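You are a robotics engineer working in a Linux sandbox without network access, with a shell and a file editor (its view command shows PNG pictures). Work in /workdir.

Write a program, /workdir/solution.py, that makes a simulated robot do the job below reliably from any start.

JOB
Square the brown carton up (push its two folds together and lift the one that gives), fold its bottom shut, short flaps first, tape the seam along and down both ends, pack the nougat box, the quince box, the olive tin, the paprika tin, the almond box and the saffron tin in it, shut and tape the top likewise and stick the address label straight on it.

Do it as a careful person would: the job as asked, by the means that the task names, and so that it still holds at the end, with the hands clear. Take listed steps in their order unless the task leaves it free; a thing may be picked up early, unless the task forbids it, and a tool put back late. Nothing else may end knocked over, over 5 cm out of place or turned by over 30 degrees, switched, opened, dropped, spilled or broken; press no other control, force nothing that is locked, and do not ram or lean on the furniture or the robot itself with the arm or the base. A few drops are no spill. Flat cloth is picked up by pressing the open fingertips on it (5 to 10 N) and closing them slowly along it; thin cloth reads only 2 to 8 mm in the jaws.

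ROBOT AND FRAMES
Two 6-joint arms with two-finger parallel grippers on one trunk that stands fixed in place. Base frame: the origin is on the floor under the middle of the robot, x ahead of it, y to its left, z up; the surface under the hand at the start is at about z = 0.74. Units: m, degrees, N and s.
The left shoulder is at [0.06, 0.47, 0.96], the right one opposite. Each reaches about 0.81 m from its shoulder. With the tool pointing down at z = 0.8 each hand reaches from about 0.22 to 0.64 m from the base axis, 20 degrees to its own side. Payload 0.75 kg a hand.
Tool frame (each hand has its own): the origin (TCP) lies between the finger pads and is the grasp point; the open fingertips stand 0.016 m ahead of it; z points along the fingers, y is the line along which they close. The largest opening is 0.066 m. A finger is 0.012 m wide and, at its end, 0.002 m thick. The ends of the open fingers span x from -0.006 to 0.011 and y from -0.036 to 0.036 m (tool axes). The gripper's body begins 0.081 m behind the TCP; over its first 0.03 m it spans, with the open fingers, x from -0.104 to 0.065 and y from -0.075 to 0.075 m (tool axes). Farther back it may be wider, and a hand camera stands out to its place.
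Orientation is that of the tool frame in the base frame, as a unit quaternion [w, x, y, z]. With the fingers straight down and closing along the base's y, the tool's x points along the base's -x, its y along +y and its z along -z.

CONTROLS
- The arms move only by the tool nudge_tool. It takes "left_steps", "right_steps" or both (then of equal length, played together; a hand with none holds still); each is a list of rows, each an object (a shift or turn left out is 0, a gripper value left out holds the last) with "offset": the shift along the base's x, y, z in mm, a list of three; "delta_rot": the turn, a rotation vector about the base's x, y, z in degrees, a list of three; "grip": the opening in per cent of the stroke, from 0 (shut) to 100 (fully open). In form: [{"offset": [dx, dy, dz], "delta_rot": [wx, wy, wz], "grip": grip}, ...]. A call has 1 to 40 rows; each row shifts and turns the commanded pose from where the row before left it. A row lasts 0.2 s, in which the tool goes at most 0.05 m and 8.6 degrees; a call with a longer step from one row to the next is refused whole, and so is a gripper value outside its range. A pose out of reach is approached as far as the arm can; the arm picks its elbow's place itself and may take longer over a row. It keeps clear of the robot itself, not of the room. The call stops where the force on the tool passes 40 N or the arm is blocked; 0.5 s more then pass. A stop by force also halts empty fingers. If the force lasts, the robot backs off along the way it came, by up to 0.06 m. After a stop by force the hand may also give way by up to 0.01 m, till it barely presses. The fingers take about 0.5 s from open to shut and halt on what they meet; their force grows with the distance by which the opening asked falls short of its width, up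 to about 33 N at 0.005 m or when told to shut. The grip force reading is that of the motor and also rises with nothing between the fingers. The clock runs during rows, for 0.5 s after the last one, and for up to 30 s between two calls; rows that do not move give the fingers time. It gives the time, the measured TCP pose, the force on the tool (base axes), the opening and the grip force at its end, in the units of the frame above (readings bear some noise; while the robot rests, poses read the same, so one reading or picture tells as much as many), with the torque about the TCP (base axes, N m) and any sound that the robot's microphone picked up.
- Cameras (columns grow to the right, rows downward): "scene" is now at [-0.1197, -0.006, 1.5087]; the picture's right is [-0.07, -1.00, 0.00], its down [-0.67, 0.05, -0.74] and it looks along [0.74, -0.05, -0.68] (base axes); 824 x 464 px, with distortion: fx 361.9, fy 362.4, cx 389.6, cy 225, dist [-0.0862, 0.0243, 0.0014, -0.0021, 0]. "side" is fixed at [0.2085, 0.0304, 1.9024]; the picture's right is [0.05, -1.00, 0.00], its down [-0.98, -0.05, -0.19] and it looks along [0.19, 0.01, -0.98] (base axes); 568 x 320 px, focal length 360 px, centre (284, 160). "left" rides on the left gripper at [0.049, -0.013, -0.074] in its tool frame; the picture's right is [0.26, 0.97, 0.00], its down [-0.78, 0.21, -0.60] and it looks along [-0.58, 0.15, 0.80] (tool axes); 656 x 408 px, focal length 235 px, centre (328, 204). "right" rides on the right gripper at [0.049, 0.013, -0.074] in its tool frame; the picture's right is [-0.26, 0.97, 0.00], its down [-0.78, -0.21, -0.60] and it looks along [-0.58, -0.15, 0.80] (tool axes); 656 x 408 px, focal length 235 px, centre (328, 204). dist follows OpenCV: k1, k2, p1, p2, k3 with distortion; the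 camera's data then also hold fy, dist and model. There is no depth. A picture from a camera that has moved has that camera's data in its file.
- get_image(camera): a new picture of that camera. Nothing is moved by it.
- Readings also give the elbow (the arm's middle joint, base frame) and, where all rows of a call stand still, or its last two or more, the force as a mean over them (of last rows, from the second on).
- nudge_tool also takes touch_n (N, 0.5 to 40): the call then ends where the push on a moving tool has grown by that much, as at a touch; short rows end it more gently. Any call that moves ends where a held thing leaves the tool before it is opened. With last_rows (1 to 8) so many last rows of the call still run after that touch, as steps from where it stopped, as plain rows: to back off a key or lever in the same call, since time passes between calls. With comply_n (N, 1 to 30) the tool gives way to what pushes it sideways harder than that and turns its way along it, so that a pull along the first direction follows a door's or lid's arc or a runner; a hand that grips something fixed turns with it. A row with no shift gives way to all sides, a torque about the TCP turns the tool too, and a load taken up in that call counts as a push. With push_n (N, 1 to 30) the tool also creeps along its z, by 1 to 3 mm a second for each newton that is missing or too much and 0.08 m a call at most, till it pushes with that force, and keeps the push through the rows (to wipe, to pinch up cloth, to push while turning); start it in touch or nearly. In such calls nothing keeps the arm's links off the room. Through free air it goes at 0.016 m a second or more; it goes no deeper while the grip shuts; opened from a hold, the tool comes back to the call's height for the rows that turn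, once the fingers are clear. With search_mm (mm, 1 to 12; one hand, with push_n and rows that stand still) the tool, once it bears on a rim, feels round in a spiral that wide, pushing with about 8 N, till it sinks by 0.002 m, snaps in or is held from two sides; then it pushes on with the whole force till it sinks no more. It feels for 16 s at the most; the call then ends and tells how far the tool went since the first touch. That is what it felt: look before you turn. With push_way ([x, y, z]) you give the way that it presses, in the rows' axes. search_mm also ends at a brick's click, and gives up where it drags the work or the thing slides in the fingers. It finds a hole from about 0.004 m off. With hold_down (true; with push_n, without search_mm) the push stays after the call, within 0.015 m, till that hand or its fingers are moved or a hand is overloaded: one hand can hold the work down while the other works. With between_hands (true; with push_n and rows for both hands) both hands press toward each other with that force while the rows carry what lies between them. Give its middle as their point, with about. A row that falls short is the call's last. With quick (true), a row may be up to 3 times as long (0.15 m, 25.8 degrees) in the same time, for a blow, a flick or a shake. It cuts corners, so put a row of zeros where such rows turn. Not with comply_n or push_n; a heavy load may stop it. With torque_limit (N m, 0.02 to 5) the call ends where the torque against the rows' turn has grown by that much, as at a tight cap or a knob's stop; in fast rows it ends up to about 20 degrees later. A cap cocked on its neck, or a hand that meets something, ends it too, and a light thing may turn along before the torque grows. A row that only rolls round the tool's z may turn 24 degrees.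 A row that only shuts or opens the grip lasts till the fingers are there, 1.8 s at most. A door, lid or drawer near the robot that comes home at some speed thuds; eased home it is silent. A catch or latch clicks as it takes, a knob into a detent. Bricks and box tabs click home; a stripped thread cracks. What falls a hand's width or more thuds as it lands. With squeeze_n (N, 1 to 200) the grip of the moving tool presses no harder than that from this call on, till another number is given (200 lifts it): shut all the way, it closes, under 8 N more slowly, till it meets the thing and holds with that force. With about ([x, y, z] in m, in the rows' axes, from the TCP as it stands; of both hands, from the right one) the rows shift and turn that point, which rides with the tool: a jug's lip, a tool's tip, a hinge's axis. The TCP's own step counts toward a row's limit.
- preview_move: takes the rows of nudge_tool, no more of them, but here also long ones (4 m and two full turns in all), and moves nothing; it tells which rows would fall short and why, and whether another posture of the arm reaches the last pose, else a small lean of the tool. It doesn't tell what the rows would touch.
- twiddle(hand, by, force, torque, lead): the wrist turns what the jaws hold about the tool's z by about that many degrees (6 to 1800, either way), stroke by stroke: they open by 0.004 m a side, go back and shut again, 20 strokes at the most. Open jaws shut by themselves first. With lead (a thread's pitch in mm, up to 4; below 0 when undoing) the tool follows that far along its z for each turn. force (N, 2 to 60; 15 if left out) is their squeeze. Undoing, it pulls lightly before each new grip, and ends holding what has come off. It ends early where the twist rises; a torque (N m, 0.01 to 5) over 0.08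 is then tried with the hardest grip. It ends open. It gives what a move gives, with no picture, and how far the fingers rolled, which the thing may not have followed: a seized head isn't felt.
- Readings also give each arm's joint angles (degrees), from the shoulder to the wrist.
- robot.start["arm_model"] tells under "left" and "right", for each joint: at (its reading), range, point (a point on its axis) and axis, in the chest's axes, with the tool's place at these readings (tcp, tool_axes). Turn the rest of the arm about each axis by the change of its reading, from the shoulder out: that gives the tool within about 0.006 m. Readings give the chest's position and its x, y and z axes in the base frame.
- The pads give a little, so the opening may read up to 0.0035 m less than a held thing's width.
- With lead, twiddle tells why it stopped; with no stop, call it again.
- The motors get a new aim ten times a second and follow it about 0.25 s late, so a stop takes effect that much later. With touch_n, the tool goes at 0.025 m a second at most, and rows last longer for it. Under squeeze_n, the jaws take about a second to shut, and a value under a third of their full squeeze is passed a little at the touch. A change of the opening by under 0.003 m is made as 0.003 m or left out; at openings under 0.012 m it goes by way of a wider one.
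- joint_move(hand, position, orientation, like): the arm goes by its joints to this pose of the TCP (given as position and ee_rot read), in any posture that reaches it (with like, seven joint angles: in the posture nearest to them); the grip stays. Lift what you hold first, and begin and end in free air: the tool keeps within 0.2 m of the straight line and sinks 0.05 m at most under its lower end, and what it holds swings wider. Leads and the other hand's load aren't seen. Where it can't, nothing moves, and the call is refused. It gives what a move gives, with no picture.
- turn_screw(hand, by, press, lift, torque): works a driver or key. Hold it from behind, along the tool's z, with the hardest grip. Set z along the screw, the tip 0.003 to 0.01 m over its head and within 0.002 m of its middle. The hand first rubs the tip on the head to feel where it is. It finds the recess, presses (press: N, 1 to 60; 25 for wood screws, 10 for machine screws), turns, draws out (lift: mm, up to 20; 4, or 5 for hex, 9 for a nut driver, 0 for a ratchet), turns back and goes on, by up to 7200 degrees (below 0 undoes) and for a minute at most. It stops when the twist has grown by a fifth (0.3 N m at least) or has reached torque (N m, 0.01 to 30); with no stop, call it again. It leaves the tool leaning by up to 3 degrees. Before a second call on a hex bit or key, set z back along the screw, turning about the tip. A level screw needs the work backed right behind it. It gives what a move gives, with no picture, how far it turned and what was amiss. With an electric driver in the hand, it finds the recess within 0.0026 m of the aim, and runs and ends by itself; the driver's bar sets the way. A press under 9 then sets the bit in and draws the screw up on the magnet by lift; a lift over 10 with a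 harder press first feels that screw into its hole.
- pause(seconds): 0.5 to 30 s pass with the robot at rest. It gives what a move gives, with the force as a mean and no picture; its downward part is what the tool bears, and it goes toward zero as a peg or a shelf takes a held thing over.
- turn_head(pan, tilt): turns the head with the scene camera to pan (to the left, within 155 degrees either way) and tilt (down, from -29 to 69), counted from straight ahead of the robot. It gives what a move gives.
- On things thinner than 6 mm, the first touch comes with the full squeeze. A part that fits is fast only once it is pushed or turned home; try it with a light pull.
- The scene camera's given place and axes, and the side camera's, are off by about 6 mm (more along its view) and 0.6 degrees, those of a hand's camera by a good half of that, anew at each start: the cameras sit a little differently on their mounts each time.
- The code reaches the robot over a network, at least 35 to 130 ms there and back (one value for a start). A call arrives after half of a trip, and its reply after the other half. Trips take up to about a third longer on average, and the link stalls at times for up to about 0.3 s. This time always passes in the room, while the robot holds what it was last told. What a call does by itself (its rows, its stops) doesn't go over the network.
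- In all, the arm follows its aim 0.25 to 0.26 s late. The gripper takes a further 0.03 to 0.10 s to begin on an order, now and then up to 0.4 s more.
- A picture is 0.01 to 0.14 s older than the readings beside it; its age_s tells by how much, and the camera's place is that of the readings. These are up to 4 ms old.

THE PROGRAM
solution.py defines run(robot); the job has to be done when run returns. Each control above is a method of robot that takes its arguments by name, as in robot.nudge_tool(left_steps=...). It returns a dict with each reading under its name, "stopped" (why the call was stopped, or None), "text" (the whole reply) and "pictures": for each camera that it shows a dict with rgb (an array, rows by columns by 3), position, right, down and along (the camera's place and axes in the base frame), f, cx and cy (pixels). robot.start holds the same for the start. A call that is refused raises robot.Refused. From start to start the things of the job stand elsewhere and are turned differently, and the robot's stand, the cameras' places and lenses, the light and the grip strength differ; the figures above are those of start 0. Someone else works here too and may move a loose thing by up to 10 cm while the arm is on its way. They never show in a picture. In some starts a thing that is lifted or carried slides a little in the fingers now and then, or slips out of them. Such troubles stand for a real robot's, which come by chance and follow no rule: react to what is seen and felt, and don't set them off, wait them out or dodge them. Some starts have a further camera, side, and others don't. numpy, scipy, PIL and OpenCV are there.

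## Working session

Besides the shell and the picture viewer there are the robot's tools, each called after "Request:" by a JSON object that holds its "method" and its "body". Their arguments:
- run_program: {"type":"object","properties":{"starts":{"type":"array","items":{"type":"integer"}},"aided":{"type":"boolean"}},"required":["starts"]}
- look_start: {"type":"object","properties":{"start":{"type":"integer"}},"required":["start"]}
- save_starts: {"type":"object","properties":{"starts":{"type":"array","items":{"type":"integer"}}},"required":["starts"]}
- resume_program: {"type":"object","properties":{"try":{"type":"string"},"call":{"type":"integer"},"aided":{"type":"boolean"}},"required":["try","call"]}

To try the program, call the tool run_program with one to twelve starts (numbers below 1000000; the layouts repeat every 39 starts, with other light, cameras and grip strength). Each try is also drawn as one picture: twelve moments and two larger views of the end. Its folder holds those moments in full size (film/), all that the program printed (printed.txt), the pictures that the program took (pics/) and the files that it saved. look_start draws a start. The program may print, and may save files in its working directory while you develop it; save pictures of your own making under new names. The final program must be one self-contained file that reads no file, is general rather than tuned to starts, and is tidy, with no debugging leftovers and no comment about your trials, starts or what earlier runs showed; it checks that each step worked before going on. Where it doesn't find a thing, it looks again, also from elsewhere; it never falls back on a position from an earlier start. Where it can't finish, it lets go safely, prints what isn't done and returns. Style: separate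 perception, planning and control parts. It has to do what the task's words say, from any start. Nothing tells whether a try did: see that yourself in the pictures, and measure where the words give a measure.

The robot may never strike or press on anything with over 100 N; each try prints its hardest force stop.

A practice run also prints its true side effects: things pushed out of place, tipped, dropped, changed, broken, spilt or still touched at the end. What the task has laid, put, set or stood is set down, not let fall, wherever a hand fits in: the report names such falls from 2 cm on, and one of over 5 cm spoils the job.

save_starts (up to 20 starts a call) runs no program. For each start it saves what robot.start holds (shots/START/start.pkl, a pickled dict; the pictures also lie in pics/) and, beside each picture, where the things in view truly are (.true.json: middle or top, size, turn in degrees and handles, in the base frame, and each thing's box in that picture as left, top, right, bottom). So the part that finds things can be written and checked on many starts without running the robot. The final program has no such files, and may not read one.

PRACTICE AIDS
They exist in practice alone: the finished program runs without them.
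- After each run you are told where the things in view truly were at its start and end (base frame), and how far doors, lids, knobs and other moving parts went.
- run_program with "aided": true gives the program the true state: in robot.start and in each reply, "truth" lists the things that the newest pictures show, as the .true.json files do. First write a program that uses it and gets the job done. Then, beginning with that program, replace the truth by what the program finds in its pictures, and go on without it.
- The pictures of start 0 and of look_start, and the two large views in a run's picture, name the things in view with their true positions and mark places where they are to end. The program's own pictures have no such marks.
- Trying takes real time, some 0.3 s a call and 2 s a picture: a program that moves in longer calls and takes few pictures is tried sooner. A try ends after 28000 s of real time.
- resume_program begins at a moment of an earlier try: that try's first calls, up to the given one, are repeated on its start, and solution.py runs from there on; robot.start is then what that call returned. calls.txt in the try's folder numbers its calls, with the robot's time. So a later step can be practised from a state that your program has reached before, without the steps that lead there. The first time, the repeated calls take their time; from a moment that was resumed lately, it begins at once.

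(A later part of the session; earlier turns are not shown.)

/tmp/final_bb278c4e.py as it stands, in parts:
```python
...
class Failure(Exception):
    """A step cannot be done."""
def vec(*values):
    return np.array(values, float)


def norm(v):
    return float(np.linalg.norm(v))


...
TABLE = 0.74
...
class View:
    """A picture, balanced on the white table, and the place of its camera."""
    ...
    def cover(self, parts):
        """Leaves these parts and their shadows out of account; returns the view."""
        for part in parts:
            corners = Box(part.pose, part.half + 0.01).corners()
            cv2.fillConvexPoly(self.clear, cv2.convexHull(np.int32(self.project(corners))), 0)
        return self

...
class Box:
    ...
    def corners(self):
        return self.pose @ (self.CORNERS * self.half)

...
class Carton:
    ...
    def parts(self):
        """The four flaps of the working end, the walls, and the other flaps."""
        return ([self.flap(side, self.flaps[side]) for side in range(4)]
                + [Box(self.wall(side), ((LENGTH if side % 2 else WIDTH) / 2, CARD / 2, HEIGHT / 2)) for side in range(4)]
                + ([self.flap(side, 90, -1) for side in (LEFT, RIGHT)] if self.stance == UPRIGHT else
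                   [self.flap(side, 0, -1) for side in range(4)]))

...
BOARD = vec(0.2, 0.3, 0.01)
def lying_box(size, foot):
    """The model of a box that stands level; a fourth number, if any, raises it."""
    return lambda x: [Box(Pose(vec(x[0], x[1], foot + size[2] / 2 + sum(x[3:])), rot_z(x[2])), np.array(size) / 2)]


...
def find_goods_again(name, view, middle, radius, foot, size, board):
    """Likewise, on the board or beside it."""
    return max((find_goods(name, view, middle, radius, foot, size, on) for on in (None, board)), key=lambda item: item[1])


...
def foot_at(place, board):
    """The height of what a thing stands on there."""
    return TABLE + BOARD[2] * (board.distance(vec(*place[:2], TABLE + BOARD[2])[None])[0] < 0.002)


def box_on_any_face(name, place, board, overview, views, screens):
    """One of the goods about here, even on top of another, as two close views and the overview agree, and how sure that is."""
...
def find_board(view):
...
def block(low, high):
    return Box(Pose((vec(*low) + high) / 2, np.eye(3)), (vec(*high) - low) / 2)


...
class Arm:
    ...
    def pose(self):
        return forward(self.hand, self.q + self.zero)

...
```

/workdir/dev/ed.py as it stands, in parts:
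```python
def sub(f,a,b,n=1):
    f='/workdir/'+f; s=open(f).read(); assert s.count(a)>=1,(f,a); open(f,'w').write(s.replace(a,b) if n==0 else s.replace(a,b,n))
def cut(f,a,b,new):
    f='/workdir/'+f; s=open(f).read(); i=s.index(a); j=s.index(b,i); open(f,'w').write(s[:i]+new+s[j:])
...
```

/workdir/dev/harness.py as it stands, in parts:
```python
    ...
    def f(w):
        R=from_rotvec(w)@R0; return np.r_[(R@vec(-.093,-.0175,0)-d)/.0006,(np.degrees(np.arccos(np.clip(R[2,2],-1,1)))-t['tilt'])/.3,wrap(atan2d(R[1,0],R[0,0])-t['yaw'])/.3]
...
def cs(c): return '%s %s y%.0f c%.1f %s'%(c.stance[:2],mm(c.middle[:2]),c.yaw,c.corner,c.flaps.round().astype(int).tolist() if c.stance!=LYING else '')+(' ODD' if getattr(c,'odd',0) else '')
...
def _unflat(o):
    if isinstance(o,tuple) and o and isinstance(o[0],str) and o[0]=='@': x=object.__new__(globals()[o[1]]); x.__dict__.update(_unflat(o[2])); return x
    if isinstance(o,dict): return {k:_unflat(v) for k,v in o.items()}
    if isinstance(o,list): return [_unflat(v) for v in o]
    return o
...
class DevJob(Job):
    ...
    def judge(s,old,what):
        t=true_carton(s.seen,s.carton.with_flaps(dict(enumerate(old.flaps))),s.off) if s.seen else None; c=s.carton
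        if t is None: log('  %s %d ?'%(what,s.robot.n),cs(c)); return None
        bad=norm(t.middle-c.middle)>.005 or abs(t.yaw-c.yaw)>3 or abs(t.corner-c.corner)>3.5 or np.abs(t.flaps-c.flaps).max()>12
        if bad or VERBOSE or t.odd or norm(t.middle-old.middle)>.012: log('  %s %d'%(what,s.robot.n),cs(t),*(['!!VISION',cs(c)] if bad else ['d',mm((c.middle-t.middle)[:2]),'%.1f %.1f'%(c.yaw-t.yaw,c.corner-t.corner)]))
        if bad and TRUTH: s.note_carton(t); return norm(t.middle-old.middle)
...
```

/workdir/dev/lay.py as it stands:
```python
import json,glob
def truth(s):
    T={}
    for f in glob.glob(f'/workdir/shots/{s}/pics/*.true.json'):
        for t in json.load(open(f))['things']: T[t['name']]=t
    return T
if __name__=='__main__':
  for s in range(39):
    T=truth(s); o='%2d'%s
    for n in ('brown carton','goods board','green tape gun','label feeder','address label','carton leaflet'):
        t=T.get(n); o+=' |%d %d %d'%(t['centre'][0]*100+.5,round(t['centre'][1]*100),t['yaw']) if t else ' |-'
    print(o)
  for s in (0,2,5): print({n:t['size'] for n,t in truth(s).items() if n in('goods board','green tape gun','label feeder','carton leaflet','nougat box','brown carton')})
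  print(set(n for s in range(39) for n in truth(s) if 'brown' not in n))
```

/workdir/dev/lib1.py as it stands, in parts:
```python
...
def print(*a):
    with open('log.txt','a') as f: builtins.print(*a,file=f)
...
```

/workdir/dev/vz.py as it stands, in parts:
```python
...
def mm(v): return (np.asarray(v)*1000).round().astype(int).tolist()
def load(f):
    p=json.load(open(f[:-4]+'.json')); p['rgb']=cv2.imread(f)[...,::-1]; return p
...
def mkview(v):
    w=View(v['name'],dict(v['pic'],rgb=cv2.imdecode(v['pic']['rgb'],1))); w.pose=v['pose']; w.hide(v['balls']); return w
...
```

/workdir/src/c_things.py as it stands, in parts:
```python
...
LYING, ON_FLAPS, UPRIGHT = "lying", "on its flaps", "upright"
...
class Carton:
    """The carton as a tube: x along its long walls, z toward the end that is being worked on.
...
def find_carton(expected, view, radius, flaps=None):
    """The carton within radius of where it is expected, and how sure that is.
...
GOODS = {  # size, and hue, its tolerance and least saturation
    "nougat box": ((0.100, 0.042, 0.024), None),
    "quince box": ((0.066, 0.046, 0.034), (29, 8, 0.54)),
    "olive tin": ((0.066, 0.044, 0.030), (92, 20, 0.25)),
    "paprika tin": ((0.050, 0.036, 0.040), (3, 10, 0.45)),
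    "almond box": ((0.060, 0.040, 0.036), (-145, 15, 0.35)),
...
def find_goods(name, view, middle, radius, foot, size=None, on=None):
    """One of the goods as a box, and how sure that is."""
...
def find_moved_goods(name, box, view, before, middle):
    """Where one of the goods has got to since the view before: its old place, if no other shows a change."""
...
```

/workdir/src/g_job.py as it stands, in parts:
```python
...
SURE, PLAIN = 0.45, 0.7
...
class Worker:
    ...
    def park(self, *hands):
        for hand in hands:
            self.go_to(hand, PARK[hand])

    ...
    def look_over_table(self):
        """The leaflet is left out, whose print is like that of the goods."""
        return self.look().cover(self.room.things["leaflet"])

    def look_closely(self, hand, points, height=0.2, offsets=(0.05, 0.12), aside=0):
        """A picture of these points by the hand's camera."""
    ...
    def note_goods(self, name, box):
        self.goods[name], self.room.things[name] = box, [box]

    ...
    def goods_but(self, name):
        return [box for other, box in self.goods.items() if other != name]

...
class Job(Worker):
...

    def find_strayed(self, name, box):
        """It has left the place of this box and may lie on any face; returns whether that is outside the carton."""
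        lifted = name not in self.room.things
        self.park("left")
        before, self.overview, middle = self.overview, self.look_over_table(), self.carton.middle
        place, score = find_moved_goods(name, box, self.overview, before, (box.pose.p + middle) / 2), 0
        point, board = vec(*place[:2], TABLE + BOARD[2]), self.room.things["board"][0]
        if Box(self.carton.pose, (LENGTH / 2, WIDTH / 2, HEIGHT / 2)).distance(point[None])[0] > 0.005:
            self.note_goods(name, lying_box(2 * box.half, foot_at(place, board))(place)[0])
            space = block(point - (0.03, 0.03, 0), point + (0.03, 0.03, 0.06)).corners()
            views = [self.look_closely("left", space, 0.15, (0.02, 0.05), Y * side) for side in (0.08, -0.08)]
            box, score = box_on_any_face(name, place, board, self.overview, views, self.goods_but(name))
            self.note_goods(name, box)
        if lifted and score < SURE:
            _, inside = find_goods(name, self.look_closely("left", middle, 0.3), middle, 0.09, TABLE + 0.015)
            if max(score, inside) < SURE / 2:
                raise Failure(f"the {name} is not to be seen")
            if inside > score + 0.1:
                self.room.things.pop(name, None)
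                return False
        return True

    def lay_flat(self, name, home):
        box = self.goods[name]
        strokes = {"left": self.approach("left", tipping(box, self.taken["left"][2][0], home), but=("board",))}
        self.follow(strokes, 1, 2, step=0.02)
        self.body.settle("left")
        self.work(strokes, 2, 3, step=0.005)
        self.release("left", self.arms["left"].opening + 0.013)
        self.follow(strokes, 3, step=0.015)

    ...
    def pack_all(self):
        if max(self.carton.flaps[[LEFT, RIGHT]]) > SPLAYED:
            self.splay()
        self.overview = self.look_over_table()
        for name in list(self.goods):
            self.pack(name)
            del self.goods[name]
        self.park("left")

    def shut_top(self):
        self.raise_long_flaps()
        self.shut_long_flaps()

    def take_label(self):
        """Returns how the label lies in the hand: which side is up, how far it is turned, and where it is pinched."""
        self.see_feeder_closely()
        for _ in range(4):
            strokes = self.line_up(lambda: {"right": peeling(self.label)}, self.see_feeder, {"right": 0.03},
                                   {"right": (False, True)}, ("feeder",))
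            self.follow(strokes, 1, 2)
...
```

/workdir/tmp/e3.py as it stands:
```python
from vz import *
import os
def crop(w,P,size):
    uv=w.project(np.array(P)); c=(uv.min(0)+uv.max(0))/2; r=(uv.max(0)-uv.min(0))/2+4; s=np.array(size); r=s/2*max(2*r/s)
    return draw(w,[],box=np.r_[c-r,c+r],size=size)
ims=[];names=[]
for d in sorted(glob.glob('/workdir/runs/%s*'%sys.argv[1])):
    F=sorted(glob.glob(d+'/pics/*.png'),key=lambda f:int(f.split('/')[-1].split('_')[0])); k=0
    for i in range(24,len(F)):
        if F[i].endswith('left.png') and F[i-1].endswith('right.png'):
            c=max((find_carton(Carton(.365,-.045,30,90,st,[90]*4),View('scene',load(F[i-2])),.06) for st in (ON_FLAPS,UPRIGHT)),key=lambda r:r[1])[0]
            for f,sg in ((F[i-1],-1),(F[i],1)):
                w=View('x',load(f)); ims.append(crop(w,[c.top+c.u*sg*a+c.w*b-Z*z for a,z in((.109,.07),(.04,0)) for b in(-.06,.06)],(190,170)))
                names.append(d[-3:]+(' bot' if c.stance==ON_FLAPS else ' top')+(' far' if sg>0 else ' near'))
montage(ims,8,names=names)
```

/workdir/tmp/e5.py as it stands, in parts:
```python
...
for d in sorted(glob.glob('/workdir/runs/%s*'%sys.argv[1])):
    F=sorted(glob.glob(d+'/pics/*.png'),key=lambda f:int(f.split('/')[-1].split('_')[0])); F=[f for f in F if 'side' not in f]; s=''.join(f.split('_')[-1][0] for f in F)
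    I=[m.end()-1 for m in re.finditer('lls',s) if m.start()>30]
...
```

View /workdir/tmp/a.png

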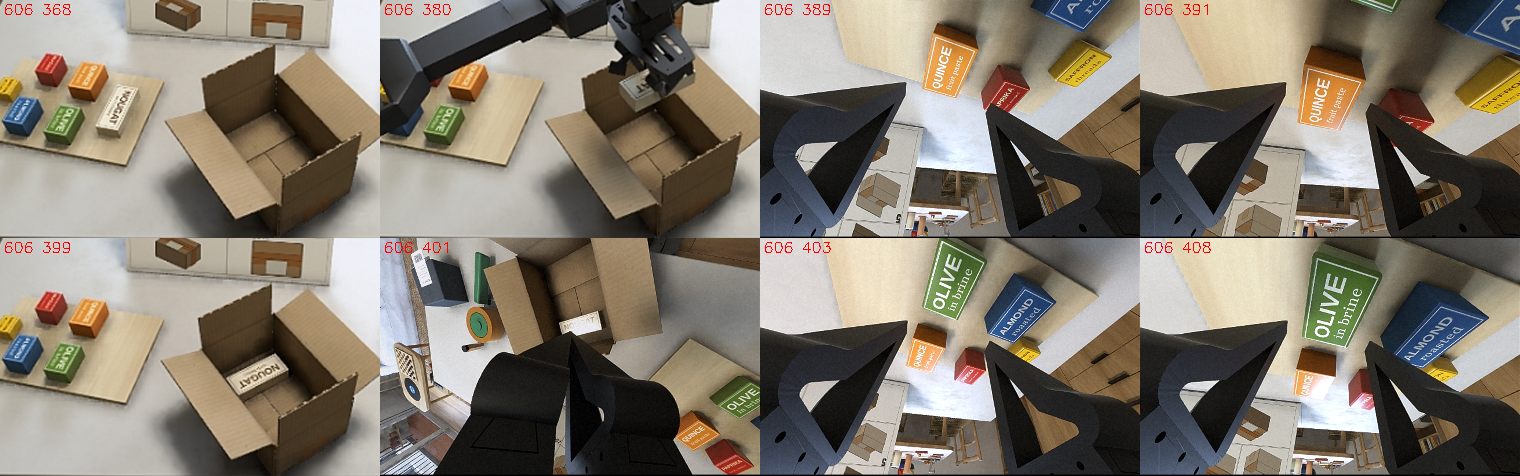

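```bash
cd /workdir && export PYTHONPATH=dev:tmp:$PYTHONPATH OMP_NUM_THREADS=1; sed -n 166,177p src/g_job.py; sed -n 20,80p src/c_things.py; grep -h "dropped.*False" runs/*/log.txt | cut -c1-150; grep -l "dropped.*False" runs/*/log.txt; cat > tmp/g6.py <<'E'
from vz import *
def v(n,c): return View(c,load('runs/150_start606/pics/%d_%s.png'%(n,c)))
a,b,l=v(368,'scene'),v(399,'scene'),v(401,'left'); N='quince box'
box,s=find_goods(N,a,vec(.562,.325,0),.04,.75); print(mm(box.pose.p),s,find_goods(N,b,box.pose.p,.08,.75)[1])
c,s=find_carton(Carton(.395,-.01,30,90,UPRIGHT,np.array([0,-70,0,-70.])),b,.04); print(cs(c),s)
print(mm(find_moved_goods(N,box,b,a,(box.pose.p+c.middle)/2)[:2]))
print({n:round(find_goods(n,l,c.middle,.09,TABLE+.015)[1],2) for n in GOODS})
E
python3 tmp/g6.py
```

```text
    def note_carton(self, carton):
        self.carton, self.room.things["carton"] = carton, carton.parts()

    def note_gun(self, gun):
        self.gun, self.room.things["gun"] = gun, whole_gun(gun)

    def note_feeder(self, parts):
        self.label, self.room.things["feeder"] = parts[0], parts

    def note_goods(self, name, box):
        self.goods[name], self.room.things[name] = box, [box]

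class Carton:
    """The carton as a tube: x along its long walls, z toward the end that is being worked on.

    corner is the angle between the walls; flaps tells how far those of that end are folded in.
    """

    def __init__(self, x, y, yaw, corner, stance, flaps=(0, 0, 0, 0)):
        self.numbers, self.stance, self.flaps = vec(x, y, yaw, corner), stance, np.array(flaps, float)
        self.yaw, self.corner, self.u = yaw, corner, heading(yaw)
        self.w = cross(Z, self.u)
        if stance == LYING:
            self.pose = Pose(vec(x, y, TABLE + CARD + WIDTH / 2 * sind(corner)), frame(-self.w, x=self.u))
        else:
            self.pose = Pose(vec(x, y, TABLE + HEIGHT / 2 + (FLAP if stance == ON_FLAPS else CARD / 2)), rot_z(yaw))
        self.middle = self.pose.p
        self.top = self.middle + Z * (HEIGHT + CARD) / 2

    def moved(self, numbers):
        return Carton(*numbers, *self.numbers[len(numbers):], self.stance, self.flaps)

    def gap(self, other):
        """How far the other is from it, a turn counting by the way of its corners."""
        return norm(other.numbers[:2] - self.numbers[:2]) + 0.002 * abs(other.yaw - self.yaw)

    def opened(self, corner=90):
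        return self.moved((*self.numbers[:3], corner))

    def with_flaps(self, angles):
        return Carton(*self.numbers, self.stance, [angles.get(side, old) for side, old in enumerate(self.flaps)])

    def facing(self, yaw):
        """The same standing carton, with its x the way that is nearer to yaw."""
        halves = round((yaw - self.yaw) / 180)
        return Carton(*self.numbers + (0, 0, 180 * halves, 0), self.stance, np.roll(self.flaps, 2 * halves))

    def wall(self, side):
        """The middle of a wall, with its y outward."""
        slant = heading(self.corner)
        centre, along = (slant * WIDTH / 2, X) if side % 2 else (X * LENGTH / 2, -slant)
        sign = 1 if side < 2 else -1
        out = cross(Z, along)
        return self.pose @ Pose(sign * (centre + out * CARD / 2), np.column_stack([sign * along, sign * out, Z]))

    def hinge(self, side, end=1):
        """The middle of a flap's crease, with its y outward and its z along the unfolded flap."""
        return self.wall(side) @ Pose(Z * end * (HEIGHT / 2 - (0 if side % 2 else CARD)), np.diag([end, 1.0, end]))

    def flap(self, side, angle, end=1):
        pose = self.hinge(side, end) @ Pose(np.zeros(3), rot_x(angle)) @ Pose(Z * (FLAP + 0.001) / 2, np.eye(3))
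        return Box(pose, ((LENGTH if side % 2 else WIDTH) / 2 - 0.0025, CARD / 2, (FLAP - 0.001) / 2))

    def parts(self):
        """The four flaps of the working end, the walls, and the other flaps."""
        return ([self.flap(side, self.flaps[side]) for side in range(4)]
                + [Box(self.wall(side), ((LENGTH if side % 2 else WIDTH) / 2, CARD / 2, HEIGHT / 2)) for side in range(4)]
                + ([self.flap(side, 90, -1) for side in (LEFT, RIGHT)] if self.stance == UPRIGHT else
                   [self.flap(side, 0, -1) for side in range(4)]))

    def model(self, numbers):
        return self.moved(numbers).parts()

  dropped 70 nougat box False [100, 42, 24] [564, 234, 752] true ([615, 264, 762], 0)
  dropped 135 quince box False [66, 46, 34] [671, 291, 757] true ([646, 279, 779], 90)
  dropped 246 paprika tin False [50, 36, 40] [401, 398, 770] true ([394, 398, 770], 0)
  dropped 89 nougat box False [100, 42, 24] [389, 254, 752] true ([463, 315, 762], 0)
  dropped 595 paprika tin False [50, 36, 40] [495, 212, 770] true ([330, 44, 870], 80)
runs/106_start126/log.txt
runs/106_start127/log.txt
runs/106_start128/log.txt
runs/106_start129/log.txt
runs/139_start504/log.txt
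[556, 326, 767] 1.2615384615384615 1.2615384615384615
up [378, -14] y34 c92.0 [2, -69, 0, -72] 0.9156626506024096
[395, -28]
{'nougat box': np.float64(0.68), 'quince box': np.float64(0.61), 'olive tin': 0.07, 'paprika tin': 0.13, 'almond box': 0.09, 'saffron tin': 0.1}
```

```bash
cd /workdir && export PYTHONPATH=dev:tmp:$PYTHONPATH OMP_NUM_THREADS=1; python3 - <<'E'
from ed import *
sub(J,'''        """The leaflet is left out, whose print is like that of the goods."""
        return self.look().cover(self.room.things["leaflet"])''','''        """The leaflet and the carton are left out, whose print and colour are like those of the goods."""
        return self.look().cover(self.room.things["leaflet"]).cover(self.room.things["carton"])''')
cut(J,'    def find_strayed(self, name, box):','    def lay_flat(self, name, home):','''    def find_strayed(self, name, box):
        """It has left the place of this box and may lie on any face; returns whether that is outside the carton."""
        middle, board = self.carton.middle, self.room.things["board"][0]
        lost_over_carton = name not in self.room.things and norm((self.arms["left"].pose.p - middle)[:2]) < 0.16
        self.park("left")
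        before, self.overview = self.overview, self.look_over_table()
        place = find_moved_goods(name, box, self.overview, before, (box.pose.p + middle) / 2)
        point, foot = vec(*place[:2], TABLE + BOARD[2]), foot_at(place, board)
        if lost_over_carton:
            _, outside = find_goods_again(name, self.overview, place, 0.08, foot, 2 * box.half, board)
            _, inside = find_goods(name, self.look_closely("left", middle, 0.3), middle, 0.09, TABLE + 0.015)
            if inside > max(outside + 0.1, SURE / 2):
                return False
        self.note_goods(name, lying_box(2 * box.half, foot)(place)[0])
        space = block(point - (0.03, 0.03, 0), point + (0.03, 0.03, 0.06)).corners()
        views = [self.look_closely("left", space, 0.15, (0.02, 0.05), Y * side) for side in (0.08, -0.08)]
        box, score = box_on_any_face(name, place, board, self.overview, views, self.goods_but(name))
        if score < SURE / 2:
            raise Failure(f"the {name} is not to be seen")
        self.note_goods(name, box)
        return True

''')
sub(J,'''            del self.goods[name]
        self.park("left")
''','''            del self.goods[name]
        self.park("left")
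        self.check_board()

    def check_board(self):
        view, board = self.look_over_table(), self.room.things["board"][0]
        for name in GOODS:
            box, score = find_goods(name, view, board.pose.p, 0.17, TABLE + BOARD[2], on=board)
            if score > PLAIN:
                self.note_goods(name, box)
        if self.goods:
            raise Failure(f"the board still bears the {' and the '.join(self.goods)}")
''')
E
grep -n -B3 -A3 "def lay_flat" src/g_job.py
cat > tmp/g7.py <<'E'
from vz import *
from vz import _unflat
D=pickle.load(open('tmp/goodsviews.pkl','rb')); U=lambda v: dict(v,**_unflat({k:v[k] for k in('pose','goods','carton','room')}))
ov=lambda x: mkview(x).cover(x['room']['leaflet']).cover(x['carton'].parts())
for i,v in enumerate(D):
    if v['by'][:2] not in (['look_over_table','find_dropped'],): continue
    j=[k for k in range(i) if D[k]['run']==v['run'] and D[k]['by'][0]=='look_over_table' and D[k]['by'][1]!='see_goods']
    if not j: continue
    v=U(v); name=next(iter(v['goods'])); t=v['T'].get(name); f=[U(x) for x in D[j[-1]:i] if x['by'][0]=='see_goods']; f=[x for x in f if next(iter(x['goods']))==name]
    if not f or not t: continue
    p0=U(D[j[-1]]); a,b=ov(p0),ov(v); c=(t['centre']+v['off'])[:2]; board=v['room']['board'][0]
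    def look(name,x):
        p=find_moved_goods(name,x,b,a,(x.pose.p+v['carton'].middle)/2); return p,find_goods_again(name,b,p,.08,foot_at(p,board),2*x.half,board)[1]
    p,s=look(name,f[0]['goods'][name])
    print(v['run'],v['n'],name[:6],mm(norm(p[:2]-c)),'%.2f'%s,t['tilt'],'| gone:',*['%s %.2f'%(n[:3],look(n,x)[1]) for n,x in list(p0['goods'].items())[:2] if n not in v['goods']])
def v(n,c): return View(c,load('runs/150_start606/pics/%d_%s.png'%(n,c)))
c=Carton(.378,-.014,34,92,UPRIGHT,np.array([2,-69,0,-72.])); a,b=v(368,'scene').cover(c.parts()),v(399,'scene').cover(c.parts()); N='quince box'
box,s=find_goods(N,a,vec(.562,.325,0),.04,.75); print(606,mm(find_moved_goods(N,box,b,a,(box.pose.p+c.middle)/2)[:2]))
E
time python3 tmp/g7.py
```

```text
838-        self.note_goods(name, box)
839-        return True
840-
841:    def lay_flat(self, name, home):
842-        box = self.goods[name]
843-        strokes = {"left": self.approach("left", tipping(box, self.taken["left"][2][0], home), but=("board",))}
844-        self.follow(strokes, 1, 2, step=0.02)
120_start402 304 nougat 7 0.89 0 | gone:
120_start402 359 olive  8 0.80 0 | gone: nou 0.33 qui -0.25
120_start403 398 olive  9 1.30 0 | gone: nou -0.15 qui 0.30
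120_start405 374 olive  20 0.85 0 | gone: nou -0.07 qui -0.40
120_start405 390 olive  14 0.35 0 | gone:
120_start405 404 olive  8 0.40 0 | gone:
120_start405 421 olive  9 0.80 0 | gone:
120_start405 435 olive  14 0.85 0 | gone:
120_start405 451 olive  13 0.40 0 | gone:
120_start405 467 olive  11 0.50 0 | gone:
120_start408 340 paprik 9 1.25 0 | gone: nou -0.33 qui -0.40
120_start408 360 paprik 7 1.30 90 | gone:
120_start409 288 nougat 17 1.23 0 | gone:
127_start404 313 quince 12 1.11 0 | gone: nou 0.57
127_start413 341 paprik 9 1.11 0 | gone: nou 0.39 qui 0.24
127_start413 372 almond 10 0.88 0 | gone: pap 0.06
127_start414 292 nougat 24 1.20 0 | gone:
127_start419 377 almond 2 0.84 0 | gone: nou 0.36 qui -0.40
127_start420 349 paprik 9 1.25 0 | gone: nou -0.40 qui -0.24
129_start472 250 nougat 23 1.08 0 | gone:
134_start464 697 saffro 11 0.90 90 | gone: nou 0.34 qui -0.36
137_start493 318 nougat 36 0.76 0 | gone:
137_start503 357 quince 5 1.30 0 | gone: nou -0.10
138_start503 339 nougat 22 0.73 0 | gone:
138_start503 459 saffro 3 0.86 20 | gone: nou 0.67 qui -0.40
139_start504 527 paprik 6 1.30 0 | gone: nou 0.35 qui -0.36
139_start504 544 paprik 48 0.95 90 | gone:
139_start504 565 paprik 48 1.05 90 | gone:
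139_start504 593 paprik 244 0.30 80 | gone:
139_start505 394 quince 8 1.11 0 | gone: nou 0.59
149_start602 334 nougat 27 0.83 0 | gone:
606 [563, 328]
real	0m14.171s
user	0m13.497s
sys	0m0.632s
```

```bash
cd /workdir && export PYTHONPATH=dev:tmp:$PYTHONPATH OMP_NUM_THREADS=1; cat tmp/e5.py; cat > tmp/g8.py <<'E'
from vz import *
import os,re
for d in sorted(sum([glob.glob('runs/%s_start*'%r) for r in sys.argv[1:]],[])):
    F=sorted(glob.glob(d+'/pics/*.png'),key=lambda f:int(os.path.basename(f).split('_')[0])); F=[f for f in F if 'side' not in f]
    q=''.join(os.path.basename(f).split('_')[1][0] for f in F); i=[m.end() for m in re.finditer('lls(?=s{8})',q)][-1]
    w=View('scene',load(F[i])); board,s=find_board(View('scene',load(F[q.index('ssssll',40)+3]))); board=board[0]
    c,cs_=find_carton(Carton(.37,.02,30,90,UPRIGHT,np.array([0,-72,0,-72.])),w,.09); w.cover(c.parts())
    print(d[5:],'%.1f %.1f'%(s,cs_),*['%.2f'%find_goods(n,w,board.pose.p,.17,.75,on=board)[1] for n in GOODS],flush=True)
E
time python3 tmp/g8.py 148 150 142
```

```text
from vz import *
import re
ims=[];names=[]
for d in sorted(glob.glob('/workdir/runs/%s*'%sys.argv[1])):
    F=sorted(glob.glob(d+'/pics/*.png'),key=lambda f:int(f.split('/')[-1].split('_')[0])); F=[f for f in F if 'side' not in f]; s=''.join(f.split('_')[-1][0] for f in F)
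    I=[m.end()-1 for m in re.finditer('lls',s) if m.start()>30]
    for i in ([I[2],I[4]] if d[-3:] in sys.argv[2:] else [])+[I[-1]+1]:
        w=View('scene',load(F[i])); u=w.project(vec(.42,.12,.79)); ims.append(draw(w,[],box=(u[0]-150,u[1]-75,u[0]+150,u[1]+75),size=(380,190))); names.append(d[-3:])
montage(ims,4,names=names)
142_start529 1.2 0.8 0.42 -0.40 -0.40 -0.40 -0.40 -0.40
142_start530 1.2 0.8 0.30 -0.30 -0.28 -0.33 -0.31 -0.31
142_start531 0.8 0.7 0.18 -0.40 -0.40 -0.40 -0.40 -0.40
142_start532 1.2 0.8 0.11 0.04 0.07 0.09 0.07 0.29
142_start533 1.3 0.8 0.01 -0.01 0.01 0.05 0.02 0.06
142_start534 1.2 0.7 0.30 -0.40 -0.40 -0.40 -0.40 -0.40
142_start535 1.1 0.8 0.38 0.13 0.15 0.15 0.14 0.30
142_start536 1.2 0.8 0.31 -0.40 -0.40 -0.40 -0.40 -0.40
142_start537 1.3 0.8 0.32 -0.40 -0.40 -0.40 -0.40 -0.40
142_start538 1.2 0.8 0.11 -0.03 -0.00 -0.01 -0.02 0.13
142_start539 1.0 0.8 0.33 -0.40 -0.40 -0.40 -0.40 -0.40
142_start540 1.2 0.8 -0.01 -0.40 -0.40 -0.40 -0.40 -0.40
148_start600 1.1 0.7 0.36 -0.40 -0.40 -0.40 -0.40 -0.40
148_start602 1.3 0.7 0.34 -0.40 -0.40 -0.40 -0.40 -0.40
148_start629 0.9 0.8 0.30 -0.34 -0.35 -0.38 -0.35 -0.40
148_start635 1.2 0.8 0.14 -0.06 -0.04 -0.06 -0.06 0.06
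148_start638 1.2 0.5 0.43 -0.40 -0.40 -0.40 -0.40 -0.40
148_start645 0.9 0.8 0.18 -0.37 -0.36 -0.40 -0.39 -0.40
148_start651 1.2 0.8 0.29 -0.40 -0.40 -0.40 -0.40 -0.40
148_start654 1.1 0.8 0.42 -0.40 -0.40 -0.40 -0.40 -0.40
148_start664 0.7 0.7 0.02 -0.40 -0.40 -0.40 -0.40 -0.40
148_start667 1.1 0.7 0.30 0.30 0.30 0.30 0.30 0.30
148_start673 0.5 0.7 0.34 0.04 0.06 0.08 0.05 0.19
148_start678 0.8 0.8 0.31 -0.40 -0.40 -0.40 -0.40 -0.40
150_start578 1.0 0.8 0.33 -0.40 -0.40 -0.40 -0.40 -0.40
150_start602 1.3 0.7 0.32 -0.40 -0.40 -0.40 -0.40 -0.40
150_start603 1.1 0.8 0.30 -0.13 -0.10 -0.14 -0.13 -0.04
150_start606 1.0 0.7 0.05 1.26 -0.26 -0.31 -0.28 -0.27
150_start614 1.1 0.8 0.30 -0.40 -0.40 -0.40 -0.40 -0.40
150_start626 1.1 0.7 0.27 0.11 0.11 0.16 0.14 0.13
150_start636 1.0 0.7 0.43 -0.40 -0.40 -0.40 -0.40 -0.40
150_start637 1.1 0.8 0.33 -0.19 -0.17 -0.22 -0.19 -0.16
150_start642 1.2 0.7 0.16 -0.08 -0.05 -0.07 -0.07 0.04
150_start648 1.0 0.8 0.21 -0.40 -0.40 -0.40 -0.40 -0.40
150_start655 0.9 0.8 0.02 -0.04 -0.01 -0.03 -0.03 0.11
150_start674 0.8 0.8 0.30 -0.10 -0.08 -0.10 -0.10 -0.00
real	0m30.757s
user	0m30.376s
sys	0m0.272s
```

```bash
cd /workdir && export PYTHONPATH=dev:tmp:$PYTHONPATH OMP_NUM_THREADS=1; cat src/*.py > solution.py; python3 tmp/unused.py | head -2; md5sum solution.py; python3 tmp/e4.py 150 && cp tmp/a.png tmp/a4.png; python3 tmp/e3.py 150 && cp tmp/a.png tmp/a3.png; python3 -c "
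import cv2,numpy as np
a,b=[cv2.resize(cv2.imread('tmp/a%d.png'%k),(1000,670),interpolation=cv2.INTER_AREA) for k in (4,3)]; cv2.imwrite('tmp/a.png',np.vstack([a,b]))"
```

```text
unused ['run']
undefined set()
597d5ee164e207000b7ffefdecf06cee  solution.py
```

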